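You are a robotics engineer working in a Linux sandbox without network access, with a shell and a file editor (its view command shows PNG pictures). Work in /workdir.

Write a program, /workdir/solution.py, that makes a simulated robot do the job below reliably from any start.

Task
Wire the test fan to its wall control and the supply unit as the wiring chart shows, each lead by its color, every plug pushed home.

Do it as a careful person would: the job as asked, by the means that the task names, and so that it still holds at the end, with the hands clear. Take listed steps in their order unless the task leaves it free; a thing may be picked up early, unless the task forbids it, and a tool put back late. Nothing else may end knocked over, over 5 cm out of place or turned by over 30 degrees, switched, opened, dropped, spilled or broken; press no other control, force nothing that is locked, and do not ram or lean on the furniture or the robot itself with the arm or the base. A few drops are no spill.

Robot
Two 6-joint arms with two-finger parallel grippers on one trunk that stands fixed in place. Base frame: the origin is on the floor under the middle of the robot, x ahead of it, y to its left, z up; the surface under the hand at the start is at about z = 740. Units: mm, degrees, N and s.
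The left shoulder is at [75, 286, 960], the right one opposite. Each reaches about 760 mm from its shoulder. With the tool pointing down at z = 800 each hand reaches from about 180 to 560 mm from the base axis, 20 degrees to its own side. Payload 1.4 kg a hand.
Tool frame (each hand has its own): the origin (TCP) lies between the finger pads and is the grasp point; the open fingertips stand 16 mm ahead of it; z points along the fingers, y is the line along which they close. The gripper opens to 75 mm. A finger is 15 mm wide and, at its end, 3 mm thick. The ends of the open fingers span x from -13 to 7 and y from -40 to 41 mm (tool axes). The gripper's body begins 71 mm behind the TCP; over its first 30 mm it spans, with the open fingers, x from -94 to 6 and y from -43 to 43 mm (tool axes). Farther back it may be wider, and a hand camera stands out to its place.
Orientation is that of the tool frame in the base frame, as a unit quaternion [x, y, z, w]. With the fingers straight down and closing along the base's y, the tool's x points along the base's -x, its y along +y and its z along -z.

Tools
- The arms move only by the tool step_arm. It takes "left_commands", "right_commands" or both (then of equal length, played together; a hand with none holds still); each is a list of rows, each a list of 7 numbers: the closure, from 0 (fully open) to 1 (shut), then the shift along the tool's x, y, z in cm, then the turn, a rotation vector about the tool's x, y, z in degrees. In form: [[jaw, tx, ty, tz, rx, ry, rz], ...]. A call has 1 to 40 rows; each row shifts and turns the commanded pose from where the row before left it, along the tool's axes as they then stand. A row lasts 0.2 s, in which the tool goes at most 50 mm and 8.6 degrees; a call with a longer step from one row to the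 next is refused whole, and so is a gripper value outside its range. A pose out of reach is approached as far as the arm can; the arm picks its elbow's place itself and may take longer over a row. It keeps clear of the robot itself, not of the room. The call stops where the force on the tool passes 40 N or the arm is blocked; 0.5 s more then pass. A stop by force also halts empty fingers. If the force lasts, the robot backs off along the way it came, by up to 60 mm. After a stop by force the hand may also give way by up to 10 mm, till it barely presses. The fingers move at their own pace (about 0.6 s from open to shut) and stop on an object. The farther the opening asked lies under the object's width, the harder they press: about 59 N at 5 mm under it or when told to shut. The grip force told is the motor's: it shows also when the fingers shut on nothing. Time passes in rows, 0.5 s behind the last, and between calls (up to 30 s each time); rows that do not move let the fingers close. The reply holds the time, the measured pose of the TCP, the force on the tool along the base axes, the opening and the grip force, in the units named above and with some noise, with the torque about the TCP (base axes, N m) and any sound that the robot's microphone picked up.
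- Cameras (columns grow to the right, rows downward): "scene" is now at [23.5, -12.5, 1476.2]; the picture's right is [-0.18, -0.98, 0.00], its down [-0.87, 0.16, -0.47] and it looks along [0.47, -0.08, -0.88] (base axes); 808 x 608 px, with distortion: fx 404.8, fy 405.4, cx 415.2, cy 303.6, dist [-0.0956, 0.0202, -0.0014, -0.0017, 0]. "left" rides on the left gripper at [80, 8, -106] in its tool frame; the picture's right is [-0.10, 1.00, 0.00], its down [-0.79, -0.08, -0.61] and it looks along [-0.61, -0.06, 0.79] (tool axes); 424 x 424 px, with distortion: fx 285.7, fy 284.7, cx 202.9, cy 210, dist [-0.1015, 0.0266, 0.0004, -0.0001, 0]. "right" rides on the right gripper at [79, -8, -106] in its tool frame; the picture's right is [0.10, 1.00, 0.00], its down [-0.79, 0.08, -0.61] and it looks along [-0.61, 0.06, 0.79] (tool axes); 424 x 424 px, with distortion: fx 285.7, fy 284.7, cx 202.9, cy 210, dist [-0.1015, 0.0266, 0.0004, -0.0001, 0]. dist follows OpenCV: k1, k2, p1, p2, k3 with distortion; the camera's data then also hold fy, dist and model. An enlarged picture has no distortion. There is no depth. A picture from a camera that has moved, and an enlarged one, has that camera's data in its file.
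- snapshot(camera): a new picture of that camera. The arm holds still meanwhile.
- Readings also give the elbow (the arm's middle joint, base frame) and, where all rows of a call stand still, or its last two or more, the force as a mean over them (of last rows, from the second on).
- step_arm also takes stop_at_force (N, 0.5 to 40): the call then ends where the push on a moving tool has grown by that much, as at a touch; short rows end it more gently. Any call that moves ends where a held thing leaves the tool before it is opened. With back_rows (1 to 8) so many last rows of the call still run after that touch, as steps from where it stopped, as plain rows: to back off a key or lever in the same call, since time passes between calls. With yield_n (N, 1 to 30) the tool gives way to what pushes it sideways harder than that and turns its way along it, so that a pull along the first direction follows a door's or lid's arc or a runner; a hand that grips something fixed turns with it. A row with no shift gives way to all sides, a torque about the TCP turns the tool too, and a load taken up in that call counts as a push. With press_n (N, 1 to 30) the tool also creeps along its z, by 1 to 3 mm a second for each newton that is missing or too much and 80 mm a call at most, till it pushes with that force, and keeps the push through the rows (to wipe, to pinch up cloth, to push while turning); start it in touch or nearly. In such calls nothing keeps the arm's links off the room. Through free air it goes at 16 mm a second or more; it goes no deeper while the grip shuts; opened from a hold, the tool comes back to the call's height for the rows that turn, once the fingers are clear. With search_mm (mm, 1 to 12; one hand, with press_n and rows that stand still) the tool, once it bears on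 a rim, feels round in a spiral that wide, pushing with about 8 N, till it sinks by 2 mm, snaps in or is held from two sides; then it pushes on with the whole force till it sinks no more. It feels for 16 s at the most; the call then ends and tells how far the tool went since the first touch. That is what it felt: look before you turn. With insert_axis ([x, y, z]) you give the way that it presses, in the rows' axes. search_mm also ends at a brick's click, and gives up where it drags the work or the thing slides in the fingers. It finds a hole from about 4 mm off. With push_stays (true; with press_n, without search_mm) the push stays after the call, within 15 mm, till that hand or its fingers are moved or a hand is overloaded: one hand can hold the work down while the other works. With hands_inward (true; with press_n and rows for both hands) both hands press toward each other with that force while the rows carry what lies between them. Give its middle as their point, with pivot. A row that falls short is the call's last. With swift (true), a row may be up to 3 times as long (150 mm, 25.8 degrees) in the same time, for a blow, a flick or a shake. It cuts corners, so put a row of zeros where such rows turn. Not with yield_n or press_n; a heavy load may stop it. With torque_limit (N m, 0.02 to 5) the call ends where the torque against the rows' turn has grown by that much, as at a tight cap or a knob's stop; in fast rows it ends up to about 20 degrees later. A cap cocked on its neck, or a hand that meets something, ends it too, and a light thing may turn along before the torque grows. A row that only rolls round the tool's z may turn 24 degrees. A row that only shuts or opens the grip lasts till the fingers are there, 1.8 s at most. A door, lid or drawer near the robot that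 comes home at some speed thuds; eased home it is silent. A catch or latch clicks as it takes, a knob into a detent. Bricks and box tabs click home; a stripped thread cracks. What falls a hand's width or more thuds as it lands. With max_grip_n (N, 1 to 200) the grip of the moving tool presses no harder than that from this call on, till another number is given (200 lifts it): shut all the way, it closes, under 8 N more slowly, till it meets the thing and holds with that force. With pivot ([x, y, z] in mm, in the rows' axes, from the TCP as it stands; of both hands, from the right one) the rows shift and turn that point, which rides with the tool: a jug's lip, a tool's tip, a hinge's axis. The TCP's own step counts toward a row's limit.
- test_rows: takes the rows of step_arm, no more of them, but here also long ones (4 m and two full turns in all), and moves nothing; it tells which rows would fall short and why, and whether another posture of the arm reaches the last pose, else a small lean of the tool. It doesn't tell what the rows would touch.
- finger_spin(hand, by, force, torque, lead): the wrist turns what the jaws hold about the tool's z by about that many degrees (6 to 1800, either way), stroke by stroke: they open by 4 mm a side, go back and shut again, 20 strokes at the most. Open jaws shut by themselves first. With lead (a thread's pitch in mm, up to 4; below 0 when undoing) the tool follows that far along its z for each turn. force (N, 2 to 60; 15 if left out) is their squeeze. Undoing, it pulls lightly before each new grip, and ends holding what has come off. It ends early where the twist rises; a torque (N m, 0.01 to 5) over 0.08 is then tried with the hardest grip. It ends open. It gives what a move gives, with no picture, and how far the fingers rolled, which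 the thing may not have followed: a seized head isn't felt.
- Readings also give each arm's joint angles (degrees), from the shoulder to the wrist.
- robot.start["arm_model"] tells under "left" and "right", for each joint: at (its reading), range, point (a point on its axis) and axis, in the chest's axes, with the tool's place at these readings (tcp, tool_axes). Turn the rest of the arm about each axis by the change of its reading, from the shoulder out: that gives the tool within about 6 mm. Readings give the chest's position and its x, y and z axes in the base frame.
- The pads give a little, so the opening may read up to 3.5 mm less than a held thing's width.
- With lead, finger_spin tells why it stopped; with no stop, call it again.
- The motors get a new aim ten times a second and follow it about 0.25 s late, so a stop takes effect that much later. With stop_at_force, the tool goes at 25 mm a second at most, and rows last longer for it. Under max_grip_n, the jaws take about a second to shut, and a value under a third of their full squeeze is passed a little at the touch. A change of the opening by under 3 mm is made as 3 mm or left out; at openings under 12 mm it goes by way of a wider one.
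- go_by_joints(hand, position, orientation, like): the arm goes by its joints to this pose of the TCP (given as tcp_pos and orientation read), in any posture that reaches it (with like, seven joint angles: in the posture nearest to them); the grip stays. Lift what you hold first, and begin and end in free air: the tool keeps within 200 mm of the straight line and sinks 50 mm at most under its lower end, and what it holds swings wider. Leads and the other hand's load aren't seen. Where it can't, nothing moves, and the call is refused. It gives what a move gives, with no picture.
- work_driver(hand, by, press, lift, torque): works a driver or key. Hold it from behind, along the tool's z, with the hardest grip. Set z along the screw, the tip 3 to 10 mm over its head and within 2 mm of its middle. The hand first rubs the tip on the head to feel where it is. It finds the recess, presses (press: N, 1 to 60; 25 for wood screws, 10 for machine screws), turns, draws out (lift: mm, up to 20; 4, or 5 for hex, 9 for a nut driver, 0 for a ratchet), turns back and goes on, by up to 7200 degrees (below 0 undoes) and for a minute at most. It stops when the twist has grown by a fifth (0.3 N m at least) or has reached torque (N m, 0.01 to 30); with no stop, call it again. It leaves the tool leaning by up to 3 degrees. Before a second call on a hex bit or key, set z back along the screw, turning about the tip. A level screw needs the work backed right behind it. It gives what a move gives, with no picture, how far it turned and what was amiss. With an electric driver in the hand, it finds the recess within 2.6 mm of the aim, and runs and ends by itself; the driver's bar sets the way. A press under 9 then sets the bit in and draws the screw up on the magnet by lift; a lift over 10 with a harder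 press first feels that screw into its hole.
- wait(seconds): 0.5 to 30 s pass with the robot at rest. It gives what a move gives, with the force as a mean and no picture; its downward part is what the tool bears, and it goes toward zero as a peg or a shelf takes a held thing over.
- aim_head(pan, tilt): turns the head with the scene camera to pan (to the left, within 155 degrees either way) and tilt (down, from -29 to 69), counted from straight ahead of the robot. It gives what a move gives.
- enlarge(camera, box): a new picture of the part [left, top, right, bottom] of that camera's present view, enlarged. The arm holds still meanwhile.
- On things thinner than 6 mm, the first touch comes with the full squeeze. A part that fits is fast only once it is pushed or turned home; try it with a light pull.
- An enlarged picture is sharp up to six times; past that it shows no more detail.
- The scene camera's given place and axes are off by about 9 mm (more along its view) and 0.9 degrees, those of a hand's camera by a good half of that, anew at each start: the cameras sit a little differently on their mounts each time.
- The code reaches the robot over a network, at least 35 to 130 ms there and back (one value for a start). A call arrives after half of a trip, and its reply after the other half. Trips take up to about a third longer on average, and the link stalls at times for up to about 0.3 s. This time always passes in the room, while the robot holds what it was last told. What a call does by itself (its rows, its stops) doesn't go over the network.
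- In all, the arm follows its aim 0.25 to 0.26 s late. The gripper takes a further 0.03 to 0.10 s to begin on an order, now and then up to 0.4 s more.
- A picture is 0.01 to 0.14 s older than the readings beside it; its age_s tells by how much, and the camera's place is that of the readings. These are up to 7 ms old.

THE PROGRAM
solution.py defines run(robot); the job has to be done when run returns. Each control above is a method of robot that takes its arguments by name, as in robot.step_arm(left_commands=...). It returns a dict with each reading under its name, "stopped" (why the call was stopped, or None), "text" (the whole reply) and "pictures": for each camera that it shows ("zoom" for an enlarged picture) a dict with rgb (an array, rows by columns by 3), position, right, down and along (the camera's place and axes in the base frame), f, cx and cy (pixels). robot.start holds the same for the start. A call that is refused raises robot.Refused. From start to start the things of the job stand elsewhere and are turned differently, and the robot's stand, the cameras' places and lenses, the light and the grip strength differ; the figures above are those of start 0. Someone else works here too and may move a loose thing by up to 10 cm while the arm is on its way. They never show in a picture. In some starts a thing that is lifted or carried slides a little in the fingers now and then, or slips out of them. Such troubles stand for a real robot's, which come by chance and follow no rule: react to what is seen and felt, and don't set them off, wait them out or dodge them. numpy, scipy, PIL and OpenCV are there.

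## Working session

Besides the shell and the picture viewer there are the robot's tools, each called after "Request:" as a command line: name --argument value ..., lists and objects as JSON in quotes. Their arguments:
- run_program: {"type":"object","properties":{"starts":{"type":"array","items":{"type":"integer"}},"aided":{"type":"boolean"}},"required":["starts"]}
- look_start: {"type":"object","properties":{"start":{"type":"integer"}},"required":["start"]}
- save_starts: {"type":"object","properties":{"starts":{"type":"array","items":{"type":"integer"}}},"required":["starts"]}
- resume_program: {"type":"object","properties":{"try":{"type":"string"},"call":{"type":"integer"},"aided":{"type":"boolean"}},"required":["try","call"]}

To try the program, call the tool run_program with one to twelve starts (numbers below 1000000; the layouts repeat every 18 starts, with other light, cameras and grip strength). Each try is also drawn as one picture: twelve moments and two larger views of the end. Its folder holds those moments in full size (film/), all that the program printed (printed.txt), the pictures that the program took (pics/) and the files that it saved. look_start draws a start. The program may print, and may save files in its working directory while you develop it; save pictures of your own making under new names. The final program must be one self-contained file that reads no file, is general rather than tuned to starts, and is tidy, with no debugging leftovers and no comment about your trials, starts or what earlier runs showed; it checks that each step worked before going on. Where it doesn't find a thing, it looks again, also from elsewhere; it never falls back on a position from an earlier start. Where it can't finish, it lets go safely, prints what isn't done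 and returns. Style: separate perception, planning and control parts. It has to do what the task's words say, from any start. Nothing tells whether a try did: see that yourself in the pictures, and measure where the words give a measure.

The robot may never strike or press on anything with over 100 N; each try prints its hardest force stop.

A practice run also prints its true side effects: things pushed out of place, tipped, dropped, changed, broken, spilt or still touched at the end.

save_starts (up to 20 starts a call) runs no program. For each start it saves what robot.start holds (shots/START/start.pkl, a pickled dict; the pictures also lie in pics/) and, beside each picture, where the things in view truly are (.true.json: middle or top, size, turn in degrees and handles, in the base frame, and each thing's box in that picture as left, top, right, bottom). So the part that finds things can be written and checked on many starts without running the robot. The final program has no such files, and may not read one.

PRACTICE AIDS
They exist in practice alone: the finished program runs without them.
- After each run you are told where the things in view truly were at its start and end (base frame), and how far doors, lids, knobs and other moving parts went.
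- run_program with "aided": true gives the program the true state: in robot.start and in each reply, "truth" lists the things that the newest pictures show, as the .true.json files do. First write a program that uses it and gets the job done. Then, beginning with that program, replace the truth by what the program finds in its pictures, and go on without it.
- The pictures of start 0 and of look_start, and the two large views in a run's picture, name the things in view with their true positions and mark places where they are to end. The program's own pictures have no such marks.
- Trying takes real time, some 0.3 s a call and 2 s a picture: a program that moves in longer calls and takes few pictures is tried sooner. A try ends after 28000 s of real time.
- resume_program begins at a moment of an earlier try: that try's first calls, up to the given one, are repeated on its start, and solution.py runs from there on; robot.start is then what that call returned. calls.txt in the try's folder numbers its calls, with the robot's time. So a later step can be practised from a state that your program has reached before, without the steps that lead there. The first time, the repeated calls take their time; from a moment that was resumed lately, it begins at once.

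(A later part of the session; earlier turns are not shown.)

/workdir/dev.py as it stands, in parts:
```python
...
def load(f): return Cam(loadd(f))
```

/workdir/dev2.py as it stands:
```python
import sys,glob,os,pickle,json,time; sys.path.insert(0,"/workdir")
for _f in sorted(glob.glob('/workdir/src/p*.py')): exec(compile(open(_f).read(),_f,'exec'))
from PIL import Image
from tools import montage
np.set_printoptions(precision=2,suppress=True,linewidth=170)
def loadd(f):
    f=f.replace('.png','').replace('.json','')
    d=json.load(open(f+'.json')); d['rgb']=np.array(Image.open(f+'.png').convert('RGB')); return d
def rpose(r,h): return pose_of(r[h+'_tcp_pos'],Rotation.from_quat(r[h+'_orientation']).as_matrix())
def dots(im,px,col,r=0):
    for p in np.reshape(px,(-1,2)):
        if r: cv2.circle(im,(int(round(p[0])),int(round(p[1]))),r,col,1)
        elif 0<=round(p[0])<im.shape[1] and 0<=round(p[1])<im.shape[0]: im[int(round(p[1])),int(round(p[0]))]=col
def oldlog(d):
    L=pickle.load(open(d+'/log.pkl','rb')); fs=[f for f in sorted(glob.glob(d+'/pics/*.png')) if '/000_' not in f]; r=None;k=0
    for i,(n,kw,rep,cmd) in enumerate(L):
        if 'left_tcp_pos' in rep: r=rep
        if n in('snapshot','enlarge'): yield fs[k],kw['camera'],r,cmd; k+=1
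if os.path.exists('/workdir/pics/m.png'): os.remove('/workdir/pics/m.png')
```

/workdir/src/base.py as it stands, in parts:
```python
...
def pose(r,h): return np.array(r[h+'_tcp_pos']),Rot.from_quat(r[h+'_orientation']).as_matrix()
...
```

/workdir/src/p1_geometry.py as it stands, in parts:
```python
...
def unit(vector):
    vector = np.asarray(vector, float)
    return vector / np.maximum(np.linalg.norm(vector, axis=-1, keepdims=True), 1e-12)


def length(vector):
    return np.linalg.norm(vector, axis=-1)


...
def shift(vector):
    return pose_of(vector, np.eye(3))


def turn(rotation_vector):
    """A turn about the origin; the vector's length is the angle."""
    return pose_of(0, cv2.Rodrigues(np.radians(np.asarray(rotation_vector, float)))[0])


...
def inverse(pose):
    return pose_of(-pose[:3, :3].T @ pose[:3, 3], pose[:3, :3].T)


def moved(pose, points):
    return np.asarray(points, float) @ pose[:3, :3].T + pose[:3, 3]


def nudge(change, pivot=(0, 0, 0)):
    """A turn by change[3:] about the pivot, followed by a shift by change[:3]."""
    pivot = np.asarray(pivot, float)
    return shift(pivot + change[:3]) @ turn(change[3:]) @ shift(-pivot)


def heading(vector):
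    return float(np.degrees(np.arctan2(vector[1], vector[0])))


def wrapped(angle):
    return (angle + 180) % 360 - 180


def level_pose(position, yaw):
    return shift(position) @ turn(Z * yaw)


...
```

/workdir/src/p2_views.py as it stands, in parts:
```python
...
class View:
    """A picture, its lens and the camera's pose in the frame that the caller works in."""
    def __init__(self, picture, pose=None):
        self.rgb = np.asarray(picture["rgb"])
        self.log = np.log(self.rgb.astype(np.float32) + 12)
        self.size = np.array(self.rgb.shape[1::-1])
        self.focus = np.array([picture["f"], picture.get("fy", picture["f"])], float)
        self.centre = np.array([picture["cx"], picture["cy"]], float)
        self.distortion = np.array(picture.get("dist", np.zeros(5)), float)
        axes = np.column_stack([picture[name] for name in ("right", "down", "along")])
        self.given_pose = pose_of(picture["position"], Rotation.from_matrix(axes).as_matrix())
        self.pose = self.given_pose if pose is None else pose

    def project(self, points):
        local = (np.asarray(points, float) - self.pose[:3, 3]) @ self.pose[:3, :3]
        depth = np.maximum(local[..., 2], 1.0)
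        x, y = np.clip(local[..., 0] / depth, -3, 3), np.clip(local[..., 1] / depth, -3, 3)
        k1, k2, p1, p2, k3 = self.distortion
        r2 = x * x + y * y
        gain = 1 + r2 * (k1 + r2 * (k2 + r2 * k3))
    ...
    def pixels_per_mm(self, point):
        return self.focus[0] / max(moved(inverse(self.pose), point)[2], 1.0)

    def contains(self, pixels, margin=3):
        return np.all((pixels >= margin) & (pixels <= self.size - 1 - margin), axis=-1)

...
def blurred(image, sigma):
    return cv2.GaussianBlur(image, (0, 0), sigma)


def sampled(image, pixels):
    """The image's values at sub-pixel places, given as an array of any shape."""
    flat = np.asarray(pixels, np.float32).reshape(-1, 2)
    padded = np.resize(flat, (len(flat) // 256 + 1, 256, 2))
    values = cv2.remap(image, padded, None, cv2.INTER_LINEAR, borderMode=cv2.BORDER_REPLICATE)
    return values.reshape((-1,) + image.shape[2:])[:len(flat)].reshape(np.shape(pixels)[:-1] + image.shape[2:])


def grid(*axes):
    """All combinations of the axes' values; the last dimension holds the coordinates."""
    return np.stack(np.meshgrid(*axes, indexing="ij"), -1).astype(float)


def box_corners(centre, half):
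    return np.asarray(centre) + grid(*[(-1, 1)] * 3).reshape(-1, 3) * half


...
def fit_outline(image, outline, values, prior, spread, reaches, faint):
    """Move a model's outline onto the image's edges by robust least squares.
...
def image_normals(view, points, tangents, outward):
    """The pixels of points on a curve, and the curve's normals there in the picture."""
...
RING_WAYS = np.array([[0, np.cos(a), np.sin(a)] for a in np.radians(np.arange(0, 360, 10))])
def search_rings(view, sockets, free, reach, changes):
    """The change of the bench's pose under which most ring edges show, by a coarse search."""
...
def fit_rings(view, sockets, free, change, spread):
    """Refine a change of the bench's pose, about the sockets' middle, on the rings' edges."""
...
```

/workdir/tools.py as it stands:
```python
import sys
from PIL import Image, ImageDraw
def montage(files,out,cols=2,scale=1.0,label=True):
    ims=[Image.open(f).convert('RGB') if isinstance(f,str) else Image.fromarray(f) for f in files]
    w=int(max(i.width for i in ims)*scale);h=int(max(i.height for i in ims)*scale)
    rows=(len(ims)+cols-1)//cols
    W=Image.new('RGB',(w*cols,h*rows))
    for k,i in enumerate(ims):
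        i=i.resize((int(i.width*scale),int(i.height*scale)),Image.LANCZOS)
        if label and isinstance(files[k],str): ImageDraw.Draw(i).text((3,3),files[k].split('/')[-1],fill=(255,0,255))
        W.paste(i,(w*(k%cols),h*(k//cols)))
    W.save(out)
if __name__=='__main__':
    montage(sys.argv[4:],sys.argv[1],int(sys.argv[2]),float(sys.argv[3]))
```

View /workdir/pics/m.png

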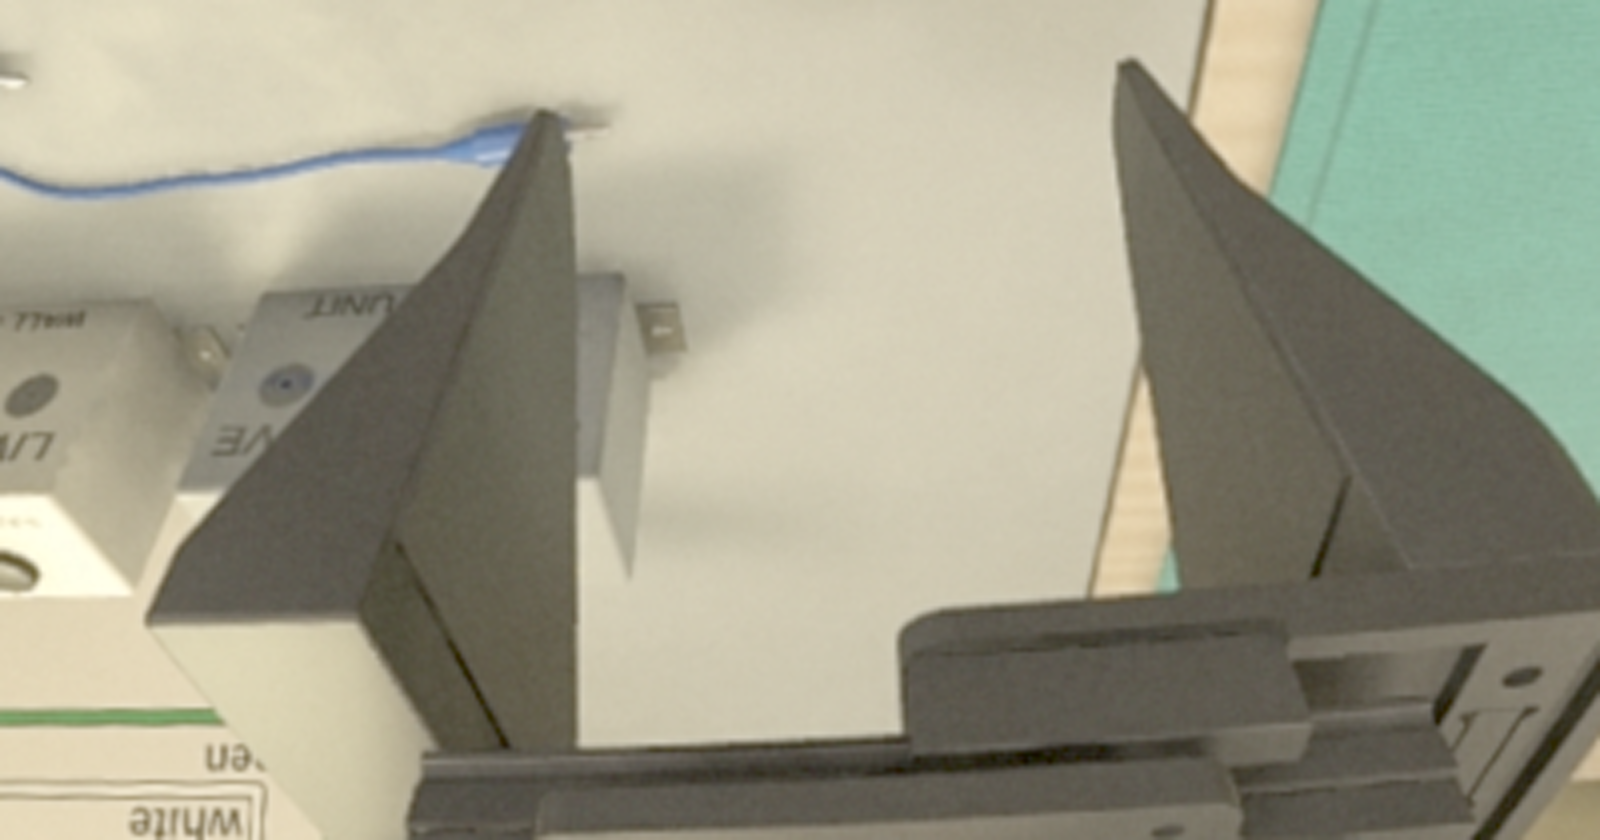

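```bash
cd /workdir && cat > /tmp/t.py <<'E'
exec(open('dev2.py').read())
from scipy.optimize import least_squares
for f,c,r,cmd in oldlog('runs/006_start0'):
    if '005_left' in f: break
v=View(loadd(f)); M=inverse(rpose(r,c)@shift(HEEL))@v.given_pose
px=lambda a:(np.array(a)+.5)/4-.5+(10,160)
obs=px([(535,112),(455,248),(180,548),(557,112),(148,622),(360,615),(1138,59),(1235,178),(1530,405),(1118,63),(1412,568)])
def res(x):
    v.pose=nudge(x[:6],M[:3,3])@M; w=37.45; t,y1,z1,y2,z2,y3,z3=x[6:]
    P=np.array([[0,-w-t,0],[0,-w-y1,z1],[0,-w-y2,z2],[0,-w,0],[0,-w-y3,z3],[0,-w,z3],[0,w+t,0],[0,w+y1,z1],[0,w+y2,z2],[0,w,0],[0,w,z3]])
    return np.r_[(v.project(P)-obs).ravel()/.4,x[3:6]/.5]
s=least_squares(res,[0,0,0,0,0,0,3,7,-15,25,-50,26,-60]);print(s.x,s.fun)
E
python3 /tmp/t.py
```

```text
[ -9.12  -6.36 -11.57  -0.1    5.92   0.57   2.17   4.79 -31.24  16.98 -70.75  16.44 -81.58] [ -3.15   1.18  -1.04  -0.55  12.41 -14.4   -6.96   0.2    0.19   6.43  -4.44   6.39  -3.18  -0.77  -0.88   0.67  12.89  11.72  -1.11  -2.35  -8.44  -9.69  -0.21  11.85
   1.14]
```

```bash
cd /workdir && cat > /tmp/t.py <<'E'
exec(open('dev2.py').read())
from scipy.optimize import least_squares
D=[]
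for s in(0,14):
  for f,c,r,cmd in oldlog(f'runs/006_start{s}'):
    if c!='scene' and r[c+'_tcp_pos'][2]>880: D.append((View(loadd(f)),c,r))
for s in range(18):
    r=pickle.load(open(f'shots/{s}/start.pkl','rb'))
    for c in HANDS: D.append((View(r['pictures'][c]),c,r))
v,c,r=D[0]; M=inverse(rpose(r,c)@shift(HEEL))@v.given_pose
px=lambda a:(np.array(a)+.5)/4-.5+(10,160)
obs=px([(535,112),(455,248),(180,548),(1138,59),(1235,178),(1530,405)])
def res(x):
    v.pose=nudge(x[:6],M[:3,3])@M; w=37.45; y1,z1,y2,z2=x[6:];t=2.7
    P=np.array([[0,-w-t,0],[0,-w-y1,z1],[0,-w-y2,z2],[0,w+t,0],[0,w+y1,z1],[0,w+y2,z2]])
    return np.r_[(v.project(P)-obs).ravel()/.4,x[3:6]/5]
s=least_squares(res,[0,0,0,0,0,0,7,-15,25,-50]);print(s.x,s.fun)
ims=[]
for v,c,r in D[12:36]:
    v.pose=inverse(rpose(r,c)@shift(HEEL))@v.given_pose
    im=v.rgb.copy(); dots(im,v.project([[0,39,0],[0,-39,0]]),(255,0,255),2); ims.append(im[140:380]); print(c,v.pose[:3,3],v.pose[:3,0],v.pose[:3,2],v.centre)
montage(ims,'pics/m.png',4)
E
python3 /tmp/t.py | head -12
```

```text
[ -74.43   -7.47  -28.91   -0.37   31.87    0.92  -36.4  -148.48  -36.83 -150.56] [-1.34  2.34  1.43  1.68 -0.64 -3.32 -1.86 -2.38  1.05 -0.92 -0.04  3.09 -0.07  6.37  0.18]
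left [  74.65    7.16 -122.6 ] [-0.1  1.  -0. ] [-0.61 -0.06  0.79] [202.9 210. ]
right [  74.3    -8.2  -122.31] [0.1 1.  0. ] [-0.61  0.06  0.79] [202.9 210. ]
left [  73.08    6.58 -122.74] [-0.1  1.  -0. ] [-0.61 -0.06  0.79] [202.9 210. ]
right [  72.97   -8.59 -122.51] [ 0.1  1.  -0. ] [-0.61  0.06  0.79] [202.9 210. ]
left [  74.4     7.07 -122.53] [-0.1  1.  -0. ] [-0.61 -0.06  0.79] [202.9 210. ]
right [  73.93   -8.24 -122.05] [ 0.1  1.  -0. ] [-0.61  0.06  0.79] [202.9 210. ]
left [  74.8     7.59 -122.43] [-0.1   0.99 -0.  ] [-0.61 -0.06  0.79] [202.9 210. ]
right [  74.43   -8.03 -122.27] [0.09 1.   0.  ] [-0.61  0.06  0.79] [202.9 210. ]
left [  72.27    9.23 -122.68] [-0.1  1.   0. ] [-0.61 -0.06  0.79] [202.9 210. ]
right [  72.66   -6.69 -122.39] [0.1 1.  0. ] [-0.61  0.06  0.79] [202.9 210. ]
left [  74.8     7.9  -122.27] [-0.1  1.   0. ] [-0.61 -0.06  0.79] [202.9 210. ]
```

View /workdir/pics/m.png

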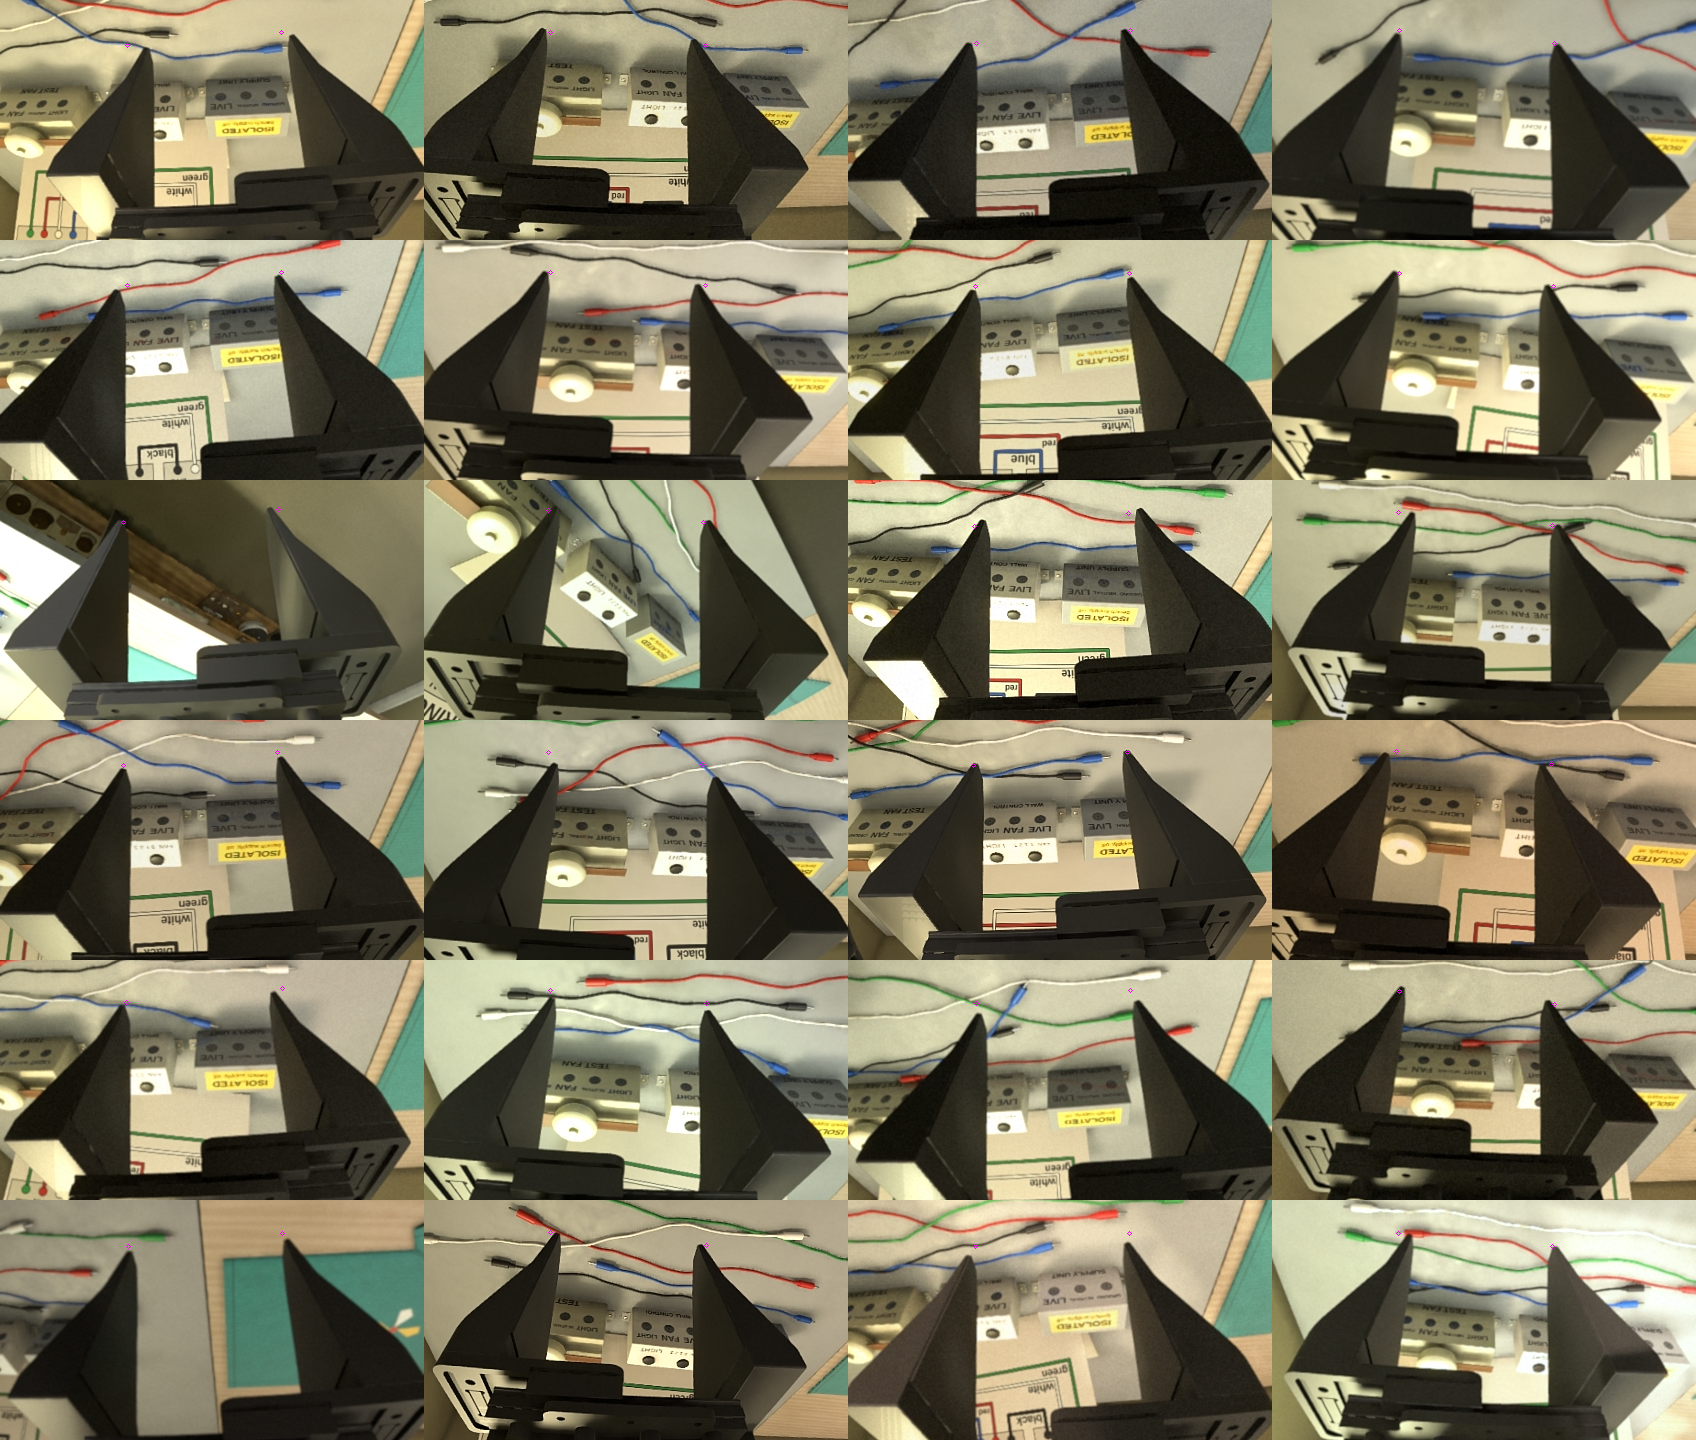

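```bash
cd /workdir && cat > /tmp/t.py <<'E'
exec(open('dev2.py').read())
from scipy.optimize import least_squares
D=[]
for s in(0,14):
  for f,c,r,cmd in oldlog(f'runs/006_start{s}'):
    if c!='scene' and r[c+'_tcp_pos'][2]>880: D.append((View(loadd(f)),c,r,s))
for s in range(18):
    r=pickle.load(open(f'shots/{s}/start.pkl','rb'))
    for c in HANDS:
        if s!=4: D.append((View(r['pictures'][c]),c,r,s))
keys=sorted({(s,c) for _,c,_,s in D})
Ms=[inverse(rpose(r,c)@shift(HEEL))@v.given_pose for v,c,r,s in D]
def model(sh,w):
    # vertices (x,y,z) from inner tip outward
    V=np.array([[sh[0],0.3,0],[sh[0],sh[1],0],sh[2:5],sh[5:8]]);P=[];T=[];O=[]
    for sg in(1,-1):
        for (a,b),ts in zip(zip(V,V[1:]),(np.linspace(.3,.7,8),np.linspace(.15,.9,14),np.linspace(.08,.92,24))):
            for t in ts:
                P.append((a+(b-a)*t+[0,w/2,0])*[1,sg,1]);d=unit(b-a);T.append(d*[1,sg,1]);O.append(np.array([0,-d[2]*sg,d[1]]))
    return np.array(P),np.array(T),np.array(O)
sh=np.array([-1,2.7,0,7,-17,0,24,-50.])
val={}
for it in range(4):
    obs=[]
    for (v,c,r,s),M in zip(D,Ms):
        P,T,O=model(sh,r[c+'_width']); g=blurred(v.log.mean(2),1.0)
        def outline(x):
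            v.pose=nudge(x,(0,0,0))@M; p,n=image_normals(v,P,T,O); return p,n,v.contains(p)
        if (s,c) not in val:
            v.pose=M; G=grid(*[np.arange(-14,15,1.)]*2,np.arange(-16,17,2.)).reshape(-1,3)@M[:3,:3].T
            _,n=image_normals(v,P,T,O); p=v.project(P[::2]-G[:,None]);n=n[::2]
            sc=np.clip(sampled(g,p+3*n)-sampled(g,p-3*n),-.3,.5).sum(1); val[s,c]=np.r_[G[sc.argmax()],0,0,0]
        F=fit_outline(g,outline,val[s,c],0,[8,8,8,1.5,1.5,1.5],[6,4,3,2],0.04)
        p,n,u=outline(F.values); st=np.arange(-4,4.01,.1); pr=sampled(np.exp(g),p[:,None]+st[:,None]*n[:,None]); sl=pr[:,10:]-pr[:,:-10]
        obs.append((p+st[5:-5][sl.argmax(1)][:,None]*n,n,u&(sl.max(1)>4))); val[s,c]=F.values
    def res(x):
        out=[]
        cache={}
        for (v,c,r,s),M,(q,n,u) in zip(D,Ms,obs):
            i=keys.index((s,c)); v.pose=nudge(x[8+6*i:14+6*i])@M; w=r[c+'_width']
            if w not in cache: cache[w]=model(x[:8],w)[0]
            out.append(np.sum((v.project(cache[w])-q)*n,1)*u/.4)
        return np.concatenate(out+[(x[8:].reshape(-1,6)/[5,5,5,1,1,1]).ravel()])
    S=least_squares(res,np.r_[sh,np.concatenate([val[k] for k in keys])],loss='soft_l1',max_nfev=8)
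    sh=S.x[:8]; A=S.x[8:].reshape(-1,6); val=dict(zip(keys,A)); print(sh,np.median(abs(S.fun))*.4,A.mean(0),A.std(0))
print(A[:4],A[keys.index((14,'left'))])
E
time python3 /tmp/t.py
```

```text
[  0.76   2.03  -0.15   6.89 -16.17   0.17  23.8  -49.95] 0.16043310048874204 [-3.51 -0.39 11.96 -0.14 -4.52  0.05] [3.42 2.97 5.75 0.77 0.83 0.38]
[  2.36   1.2   -0.34   7.12 -15.91   0.34  23.6  -49.85] 0.2025943244434538 [-2.97 -0.54 11.14 -0.17 -4.51 -0.11] [3.5  3.1  5.34 0.51 0.55 0.49]
[  3.45   0.72  -0.6    7.67 -15.88   0.68  23.42 -49.81] 0.2161205399639271 [-2.12 -0.56  9.75 -0.14 -4.59 -0.15] [3.67 3.12 5.26 0.62 0.42 0.84]
[  3.88   0.76  -0.21   7.78 -16.24   0.87  23.42 -49.76] 0.23386018160478717 [-1.42 -0.54  9.32 -0.36 -4.12 -0.33] [3.69 3.1  5.5  1.19 0.69 1.01]
[[ 5.32 -7.77  0.33 -0.04 -5.8  -0.13]
 [-0.89  4.46  2.64 -1.18 -4.76 -0.33]
 [-3.06  3.6   9.88  1.88 -4.09  2.11]
 [-3.25 -0.28 12.1  -1.57 -4.21 -0.61]] [ 0.48  1.26  3.92 -2.19 -2.14  1.01]
real	0m53.111s
user	0m56.898s
sys	0m0.712s
```

```bash
cd /workdir && sed -i 's/for it in range(4):/for it in range(1):/' /tmp/t.py && cp /tmp/t.py exp/fingerfit.py && cat >> /tmp/t.py <<'E'
ims=[]
for i in(1,2,10,11):
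    (v,c,r,s),M=D[i],Ms[i]; v.pose=nudge(val[s,c])@M; print(r[c+'_width'])
    im=(255*(v.rgb/255)**.6).astype(np.uint8); dots(im,v.project(model(sh,r[c+'_width'])[0]),(255,0,255)); ims.append(im[150:])
montage(ims,'pics/m.png',2,2)
E
python3 /tmp/t.py | tail -4
```

```text
74.9
12.2
75.0
11.8
```

View /workdir/pics/m.png

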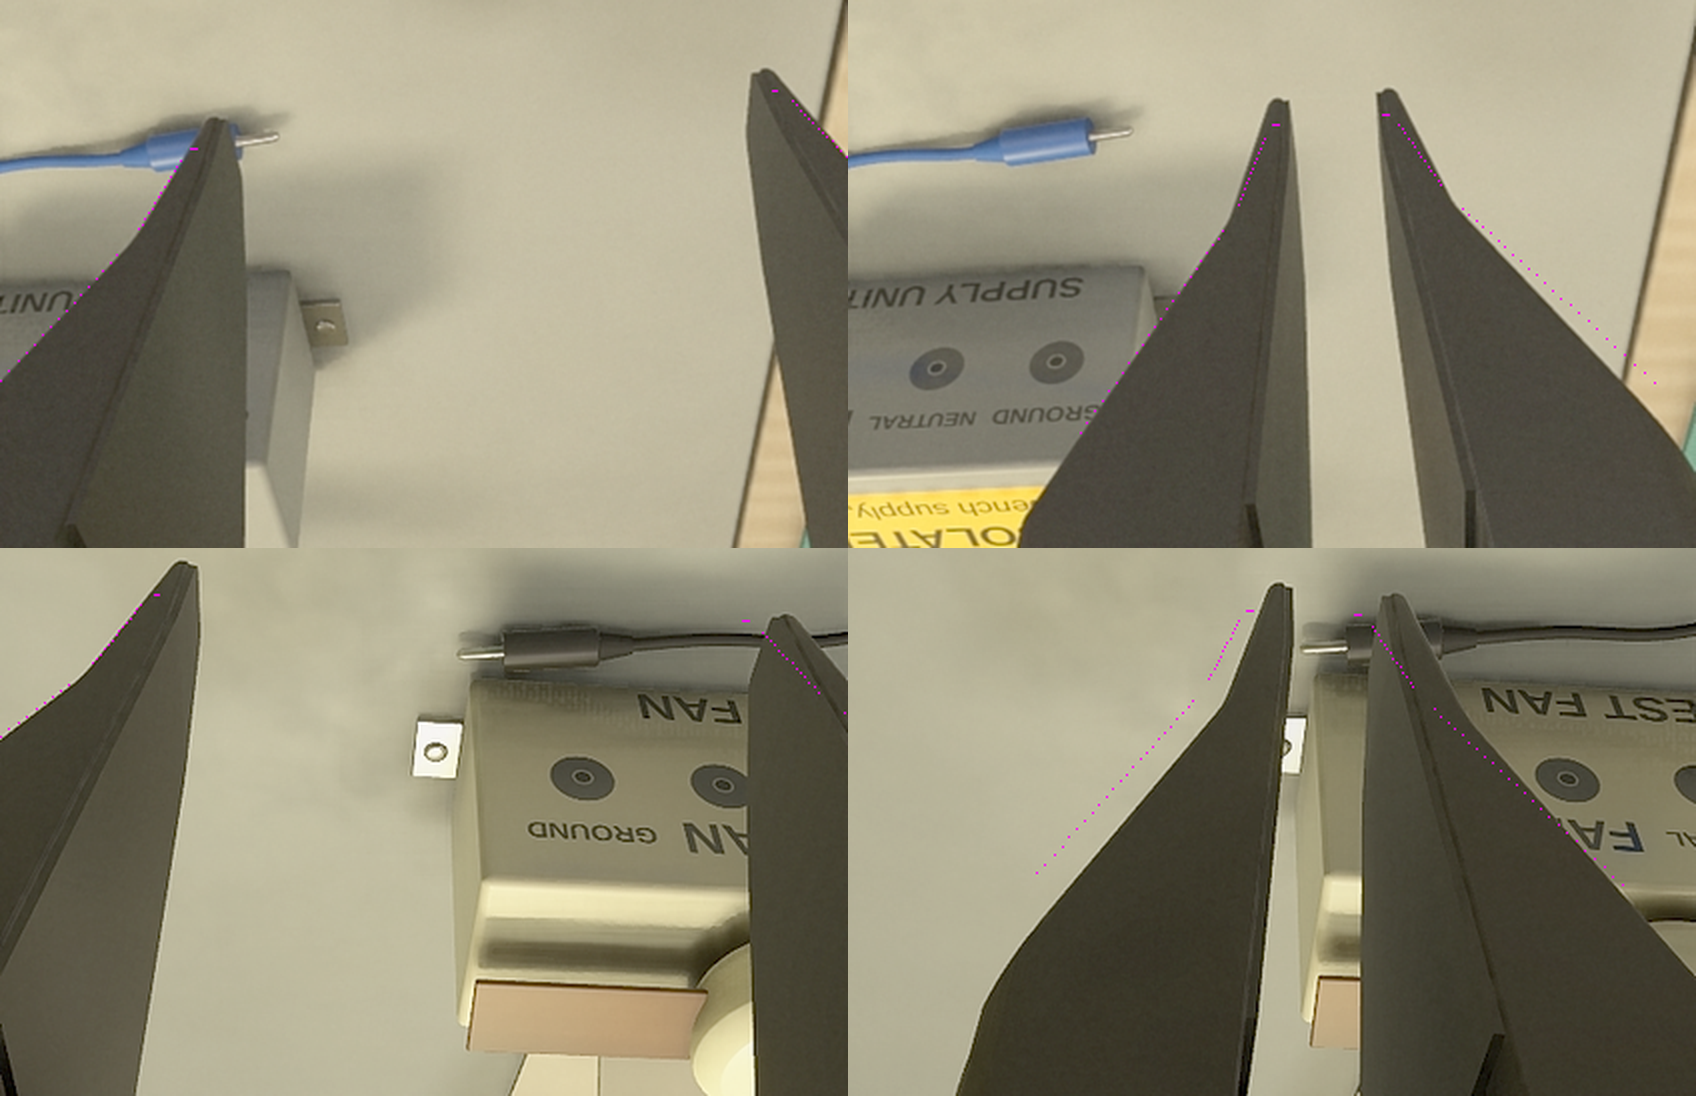

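```bash
cd /workdir && python3 - <<'E'
s=open('exp/fingerfit.py').read()
head,tail=s.split("sh=np.array([-1,2.7,0,7,-17,0,24,-50.])")
mid='''
px=lambda a:(np.array(a)+.5)/4-.5+(10,160)
o1=px([(545,111),(455,248),(180,548),(1129,60),(1235,178),(1530,405)])
o2=(np.array([(1278,99),(1232,218),(1027,510),(1388,90),(1455,206),(1668,440)])-(848,0)+.5)/2-.5+(0,150)
def res(x):
    out=[]
    for i,o,w in((0,o1,37.45),(2,o2,6.1)):
        v=D[i][0]; v.pose=nudge(x[:6])@Ms[i]
        V=np.array([[0,x[6],0],x[7:10],x[10:13]])+[0,w,0]
        out.append((v.project(np.r_[V*[1,-1,1],V])-o).ravel()/np.repeat([.4,1,3,.4,1,3],2))
    return np.concatenate(out+[x[3:6]/.5])
S=least_squares(res,[0,0,0,0,0,0,1.5,0,7,-15,0,20,-50]);print(S.x,S.fun)
sh=np.r_[0,2.9,S.x[7:]]
'''
open('exp/fingerfit.py','w').write(head+mid+tail.replace('range(1)','range(3)'))
E
python3 exp/fingerfit.py
```

```text
[  6.35  -7.35  -7.12   0.52   0.     0.6    1.77   0.18   7.54 -27.5    1.26  23.27 -67.46] [-0.12  0.01  0.76 -1.42  1.55 -2.16 -0.19 -0.02  0.66  0.36  2.47  2.26 -0.22  0.51 -1.22  1.84  2.84 -2.92 -0.27 -0.45 -1.32 -1.13  2.49  2.09  1.04  0.    1.2 ]
[  0.32   2.91   0.54   7.57 -27.43   0.71  23.98 -67.15] 0.13889379251216596 [ 0.63 -0.55 -0.7  -0.01  0.02 -0.01] [3.66 3.31 5.7  0.32 0.28 0.6 ]
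[  0.64   2.95   0.95   7.56 -27.66   0.88  23.97 -67.09] 0.1337205478348242 [ 1.06 -0.52 -0.91  0.01  0.15  0.05] [3.68 3.32 5.85 0.34 0.29 0.72]
[  0.96   3.     1.3    7.54 -27.73   1.03  24.01 -67.04] 0.1449179945561316 [ 1.49 -0.51 -1.09  0.02  0.29  0.06] [3.69 3.33 5.92 0.34 0.29 0.74]
[[ 7.04 -7.34 -7.24  0.45  0.18  0.56]
 [ 0.83  4.79 -4.74 -0.48  0.21  0.61]
 [ 0.14  3.67 -0.05  0.16  0.42  0.32]
 [-0.19 -0.2   3.26 -0.09  0.52  1.06]] [-3.59 -2.68  8.43  0.46  0.34  0.19]
```

```bash
cd /workdir
cat > src/p3_things.py <<'E'
def fitted_bench(sockets, fit):
    """The pose that turns coordinates of the assumed bench frame into those of the real one."""
    return inverse(nudge(fit.values[:6], SOCKETS[sockets].mean(0)))


def rings_seen(fit):
    """For each socket of a ring fit, the share of its rim that was found."""
    return fit.found.reshape(-1, len(RING_WAYS)).mean(1)


def guess_benches(view, count=3):
    """Likely poses of the bench in the base frame, from the supply unit's yellow label."""
    cell = 4.0
    places = grid(np.arange(0, 1100, cell), np.arange(-800, 800, cell), [BENCH_TOP + UNIT_HEIGHT])[:, :, 0]
    pixels = view.project(places)
    red, green, blue = np.moveaxis(sampled(blurred(view.log, 1.0), pixels), -1, 0)
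    yellow = np.minimum(red, green) - blue
    offsets = grid(np.arange(-18, 19), np.arange(-18, 19), [0])[:, :, 0] * cell
    yaws, scores = np.arange(-90, 90, 3), []
    for yaw in yaws:
        deep, wide, _ = np.moveaxis(moved(turn(-Z * yaw), offsets), -1, 0)
        in_deep, in_wide = np.abs(deep) < LABEL_SIZE[1] / 2, np.abs(wide) < LABEL_SIZE[0] / 2
        parts = [in_deep & in_wide]
        parts += [in_wide & (np.abs(side * deep - LABEL_SIZE[1] / 2 - 6) < 5) for side in (1, -1)]
        parts += [in_deep & (np.abs(side * wide - LABEL_SIZE[0] / 2 - 7) < 6) for side in (1, -1)]
        inside, *rims = [cv2.filter2D(yellow, -1, np.float32(part / part.sum())) for part in parts]
        scores.append(inside - (np.max(rims, 0) + np.mean(rims, 0)) / 2)
    best, guesses = np.max(scores, 0) * view.contains(pixels), []
    for _ in range(count):
        at = np.unravel_index(best.argmax(), best.shape)
        yaw = yaws[np.argmax([score[at] for score in scores])]
        yaw += 180 * (abs(wrapped(yaw - heading(places[at]))) > 90)
        guesses.append(level_pose(places[at], yaw) @ shift(-LABEL_CENTRE))
        best[length(places - places[at]) < 80] = 0
    return guesses


# ---------------------------------------- fingers -------------------------------------

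# Cross-sections of a finger in the heel frame: z, how far it reaches along -x, its thickness.
FINGER_SECTIONS = np.array([(0, 10.5, 2.9), (-13, 28, 5.1), (-27.5, 40, 7.55), (-45, 62, 14.8),
                            (-67, 75, 24), (-85, 75, 27)])


def fit_camera_mount(view, opening):
    """The hand camera's pose in the heel frame, from the fingers' outline; None if unsure."""
    nominal = view.pose
    corners = np.array([(0, 0.3, 0)] + [(0, thick, z) for z, _, thick in FINGER_SECTIONS[[0, 2, 4]]])
    shares = (np.linspace(0.3, 0.7, 8), np.linspace(0.1, 0.9, 16), np.linspace(0.08, 0.9, 24))
    points = np.concatenate([a + np.outer(s, b - a) for a, b, s in zip(corners, corners[1:], shares)])
    tangents = np.repeat(unit(np.diff(corners, axis=0)), [len(s) for s in shares], 0)
    points, tangents, outward = (np.concatenate([a, a * (1, -1, 1)])
                                 for a in (points + Y * opening / 2, tangents, np.cross(X, tangents)))
    grey = blurred(view.log.mean(2), 1.0)
    offsets = grid(np.arange(-15, 16), np.arange(-15, 16), np.arange(-20, 21, 2)).reshape(-1, 3) @ nominal[:3, :3].T
    pixels = view.project(points[::2] - offsets[:, None])
    across = image_normals(view, points, tangents, outward)[1][::2] * 1.2 * view.pixels_per_mm(np.zeros(3))
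    contrast = np.clip(sampled(grey, pixels + across) - sampled(grey, pixels - across), -0.3, 0.5)
    start = offsets[np.argmax((contrast * view.contains(pixels)).sum(1))]

    def outline(values):
        view.pose = nudge(values) @ nominal
        pixels, normals = image_normals(view, points, tangents, outward)
        return pixels, normals, view.contains(pixels)

    fit = fit_outline(view.even(1.0).mean(2), outline, np.r_[start, 0, 0, 0], 0,
                      [8, 8, 8, 0.5, 0.5, 0.8], [6, 4, 3, 2, 2], 0.03)
    return nudge(fit.values) @ nominal if fit.support > 0.7 else None


def beside_fingers(view, heel, opening, margin=0.7):
    """A mask of a hand camera's picture that is 0 on the gripper and 1 elsewhere."""
    free = np.ones(view.rgb.shape[:2], np.float32)
    solids = [box_corners((-45, 0, -92), (45, 45, 10))]
    for side, pair in product((1, -1), zip(FINGER_SECTIONS, FINGER_SECTIONS[1:])):
        solids.append([(x, side * (opening / 2 + y), z + margin) for z, reach, thick in pair
                       for x in (0, -reach) for y in (-margin, thick + margin)])
    for solid in solids:
        cv2.fillConvexPoly(free, cv2.convexHull(np.rint(view.project(moved(heel, solid))).astype(np.int32)), 0)
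    return free


# ---------------------------------------- plugs and cords -----------------------------

HUES = {"red": unit([2, -1, -1]), "green": unit([-1.3, 1.8, -0.5]), "blue": unit([-1, -0.15, 1.15])}


def ramp(values, low, high):
    return np.clip((values - low) / (high - low), 0, 1).astype(np.float32)


def tints(rgb, on_bench, pixels_per_mm):
    """For each lead's colour, how much each pixel looks like it, judged against the grey bench."""
    smooth = blurred(rgb.astype(np.float32), max(0.6, 0.35 * pixels_per_mm))
    grey = np.where(on_bench, smooth.mean(2), np.median(smooth.mean(2)[on_bench]))
    ground = cv2.medianBlur(grey.astype(np.uint8), min(int(22 * pixels_per_mm), 120) * 2 + 1)
    light = np.log((smooth.mean(2) + 12) / (ground + 12.0))
    chroma = np.log(smooth + 12)
    chroma -= chroma.mean(2, keepdims=True)
    chroma -= np.median(chroma[on_bench], 0)
    strength = length(chroma) + 1e-6
    result = {colour: ramp(strength, 0.17, 0.38) * ramp(chroma @ hue / strength, 0.7, 0.88)
              for colour, hue in HUES.items()}
    plain = ramp(strength, 0.34, 0.2)
    result["white"] = plain * ramp(light, 0.04, 0.15)
    result["black"] = plain * ramp(light, -0.3, -0.6)
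    return result


def plug_scores(view, tint, middles, yaws):
    """How well level plugs with these body middles and headings cover the tinted pixels."""
    axes = np.stack([np.cos(np.radians(yaws)), np.sin(np.radians(yaws)), np.zeros(len(yaws))], -1)
    sight = unit(middles - view.pose[:3, 3])
    across = np.cross(axes, sight)
    overhang = np.abs(np.sum(axes * sight, 1)) / length(across) * BODY_RADIUS

    def mean(alongs, acrosses, beyond=0.0):
        along, aside = grid(alongs, acrosses).reshape(-1, 2).T
        points = (middles[:, None] + (along + beyond * overhang[:, None])[..., None] * axes[:, None]
                  + aside[:, None] * unit(across)[:, None])
        return sampled(tint, view.project(points)).mean(1)

    half = BODY_LENGTH / 2
    body = mean(np.linspace(2 - half, half - 2, 5), (-4.3, 0, 4.3))
    sleeve = mean((-half - 4, -half - 8, -half - 13, -half - 18), (-0.8, 0.8))
    beside = mean(np.linspace(-half - 10, half, 5), (-8, 8))
    ahead = mean((half + 2, half + 5), (-4, 4), beyond=0.8)
    return 0.7 * body + 0.3 * sleeve - 0.45 * beside - 0.3 * ahead


def search_plug(view, tint, middle, reach, step, yaws):
    """The best level plug with its body's middle within reach of a place: (score, pose)."""
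    span = np.arange(-reach, reach + 0.1, step)
    tries = grid(span, span, [0], yaws).reshape(-1, 4)
    scores = plug_scores(view, tint, middle + tries[:, :3], tries[:, 3])
    best = tries[scores.argmax()]
    return scores.max(), level_pose(middle + best[:3], best[3]) @ shift(X * BODY_LENGTH / 2)


def body_middle(plug):
    return moved(plug, -X * BODY_LENGTH / 2)


PLUG_FLANKS = np.array([(x, BODY_RADIUS) for x in np.linspace(1.5 - BODY_LENGTH, -1.5, 12)]
                       + [(-BODY_LENGTH - SLEEVE_LENGTH * s, np.interp(s, (0, 1), SLEEVE_RADII))
                          for s in (0.35, 0.6, 0.85)]
                       + [(x, PIN_RADIUS) for x in (3, 6, 9, 11.5)])
PLUG_RIM = np.radians(np.arange(-175, 180, 10))
FRONT_RIM = slice(2 * len(PLUG_FLANKS), 2 * len(PLUG_FLANKS) + len(PLUG_RIM))


def plug_outline(view, plug):
    """The flanks, the front rim and the rear rim of a plug: pixels, normals, whether they show."""
    eye = moved(inverse(plug), view.pose[:3, 3])
    near, distance = unit(eye * (0, 1, 1)), max(length(eye[1:]), 2 * BODY_RADIUS)
    xs = np.r_[np.tile(PLUG_FLANKS[:, 0], 2), np.repeat((0, -BODY_LENGTH), len(PLUG_RIM))]
    radii = np.r_[np.tile(PLUG_FLANKS[:, 1], 2), np.full(2 * len(PLUG_RIM), BODY_RADIUS)]
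    grazing = np.arccos(PLUG_FLANKS[:, 1] / distance)
    angles = np.r_[grazing, -grazing, PLUG_RIM, PLUG_RIM]
    ways = np.outer(np.cos(angles), near) + np.outer(np.sin(angles), np.cross(X, near))
    points = np.outer(xs, X) + radii[:, None] * ways
    on_rim = np.arange(len(xs)) >= FRONT_RIM.start
    end_in_view = np.where(xs == 0, eye[0] > 0, eye[0] < -BODY_LENGTH)
    rim_shows = (np.cos(angles) > BODY_RADIUS / distance) | (end_in_view & (np.abs(np.sin(angles)) > 0.65))
    to_body = (np.clip(xs, -BODY_LENGTH, 0) - xs) / (eye[0] - xs + 1e-9)
    behind_body = (to_body > 0) & (length((points + to_body[:, None] * (eye - points))[:, 1:]) < BODY_RADIUS + 0.5)
    tangents = np.where(on_rim[:, None], np.cross(X, ways), X)
    pixels, normals = image_normals(view, moved(plug, points), tangents @ plug[:3, :3].T, ways @ plug[:3, :3].T)
    return pixels, normals, np.where(on_rim, rim_shows, ~behind_body) & view.contains(pixels)


def fit_plug(view, plug, spread, free=None, start=np.zeros(5), reaches=(2.0, 1.4, 1.0, 0.7, 0.6)):
    """Refine a plug's pose on its outline; spread is that of x, y, z, pitch and yaw in its frame."""
    scale = view.pixels_per_mm(plug[:3, 3])

    def posed(values):
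        return plug @ nudge(np.r_[values[:3], 0, values[3:]], -X * BODY_LENGTH * 0.7)

    def outline(values):
        pixels, normals, shows = plug_outline(view, posed(values))
        return pixels, normals, shows if free is None else shows & (sampled(free, pixels) > 0.99)

    fit = fit_outline(view.even(max(0.7, 0.18 * scale)), outline, start, 0, spread,
                      [max(2.0, mm * scale) for mm in reaches], 0.015)
    return posed(fit.values), fit


E
python3 - <<'E'
s=open('src/p2_views.py').read()
s=s.replace('''        self.pose = self.given_pose if pose is None else pose

''','''        self.pose = self.given_pose if pose is None else pose
        self.local_level = cv2.blur(self.rgb.mean(2, dtype=np.float32), (41, 41)) + 20

    def even(self, sigma):
        """The smoothed picture, divided by its local brightness."""
        return blurred(self.rgb.astype(np.float32), sigma) / self.local_level[..., None]

''')
open('src/p2_views.py','w').write(s)
E
cat > /tmp/t.py <<'E'
exec(open('dev2.py').read())
for s in range(18):
    r=pickle.load(open(f'shots/{s}/start.pkl','rb')); o=[]
    for c in HANDS:
        v=View(r['pictures'][c]); v.pose=inverse(rpose(r,c)@shift(HEEL))@v.given_pose
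        t=time.time();m=fit_camera_mount(v,r[c+'_width']); o.append(None if m is None else m[:3,3])
    if s in(0,4,14) or any(x is None for x in o): print(s,o,time.time()-t)
B={}
for s in [0,1,2,3,4,5,9,11,13,14,15,16]:
    t=time.time();v=View(loadd(f'runs/004_start{s}/pics/002_scene')); g=guess_benches(v)[0]
    if s==11: print(s,g[:3,3],heading(g[:3,0]));continue
    z=View(loadd(f'runs/004_start{s}/pics/006_zoom')); z.pose=inverse(g)@z.given_pose
    so=list(range(10)); free=np.ones(z.rgb.shape[:2],np.float32); piv=SOCKETS.mean(0)
    ch=[np.r_[moved(nudge(np.r_[0,0,0,0,0,a],LABEL_CENTRE),piv)-piv+d*unit(piv-z.pose[:3,3]),0,0,a] for a in np.arange(-5,5.1,.5) for d in(-10,0,10)]
    F=fit_rings(z,so,free,search_rings(z,so,free,18,ch),[20,20,10,.7,.7,5])
    N=fitted_bench(so,F)@inverse(g); B[s]=N
    print(s,g[:3,3],round(heading(g[:3,0])),F.values,rings_seen(F).round(1),inverse(N)[:3,3],round(heading(inverse(N)[:3,0]),1),round(time.time()-t,1))
pickle.dump(B,open('exp/bench004.pkl','wb'))
E
python3 /tmp/t.py
```

```text
0 [array([  80.12,    1.58, -129.93]), array([  73.99,   -3.21, -127.62])] 0.09490728378295898
4 [array([  76.51,    8.27, -136.62]), array([  72.22,  -10.82, -125.86])] 0.08919048309326172
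14 [array([  68.15,    4.63, -113.97]), array([  65.95,  -14.91, -121.87])] 0.09019994735717773
0 [494. 152. 740.] 0 [-4.84  0.87  2.98  1.02  0.13  0.39 -0.05] [1. 1. 1. 1. 1. 1. 1. 1. 1. 1.] [487.45 153.61 747.24] 0.4 1.9
1 [498. 180. 740.] 0 [-5.79 -3.81 10.28 -0.23 -0.17  0.24 -0.02] [1. 1. 1. 1. 1. 1. 1. 1. 1. 1.] [491.32 176.02 749.34] 0.2 1.9
2 [482. 304. 740.] 0 [-6.87 -4.7   3.86  0.96 -0.12  0.08 -0.11] [1. 1. 1. 1. 1. 1. 1. 1. 1. 1.] [474.9  300.   747.88] 0.1 1.9
3 [466. 284. 740.] 0 [ 7.27  2.59 -8.93 -0.38  0.35  0.42 -0.05] [1. 1. 1. 1. 1. 1. 1. 1. 1. 1.] [471.25 286.28 729.48] 0.4 1.9
4 [ 657.65 -186.94  740.  ] -48 [ 9.25  1.05 -0.88  0.29  0.45  2.53  0.03] [1. 1. 1. 1. 1. 1. 1. 1. 1. 1.] [ 657.31 -185.02  740.37] -45.5 1.8
5 [534. 240. 740.] 0 [ 4.54 -1.36 -0.55 -0.38  0.06  1.16 -0.04] [1. 1. 1. 1. 1. 1. 1. 1. 1. 1.] [533.66 238.29 737.86] 1.2 1.8
9 [542. 120. 740.] 0 [ 0.91 -0.49 -2.76 -1.18  0.32 -0.81 -0.1 ] [1. 1. 1. 1. 1. 1. 1. 1. 1. 1.] [546.01 118.53 732.31] -0.8 1.8
11 [533.37 778.4  740.  ] -14.999999999999998
13 [490. 284. 740.] 0 [ 4.06  1.72 -9.35  0.74  0.08 -0.28 -0.01] [1. 1. 1. 1. 1. 1. 1. 1. 1. 1.] [495.17 286.26 733.75] -0.3 1.8
14 [438. 288. 740.] 0 [-3.42 -4.1   4.93 -0.02 -0.02 -0.26 -0.11] [1. 1. 1. 1. 1. 1. 1. 1. 1. 1.] [435.67 283.88 744.84] -0.3 1.8
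15 [486. 180. 740.] 0 [-4.53 -3.99 13.22 -0.6   0.85  0.69 -0.03] [1. 1. 1. 1. 1. 1. 1. 1. 1. 1.] [477.94 175.52 750.73] 0.7 1.8
16 [550. 284. 740.] 0 [ 3.04 -1.97 -0.91 -0.12  0.09  0.19 -0.02] [1. 1. 1. 1. 1. 1. 1. 1. 1. 1.] [552.17 281.94 738.57] 0.2 1.9
```

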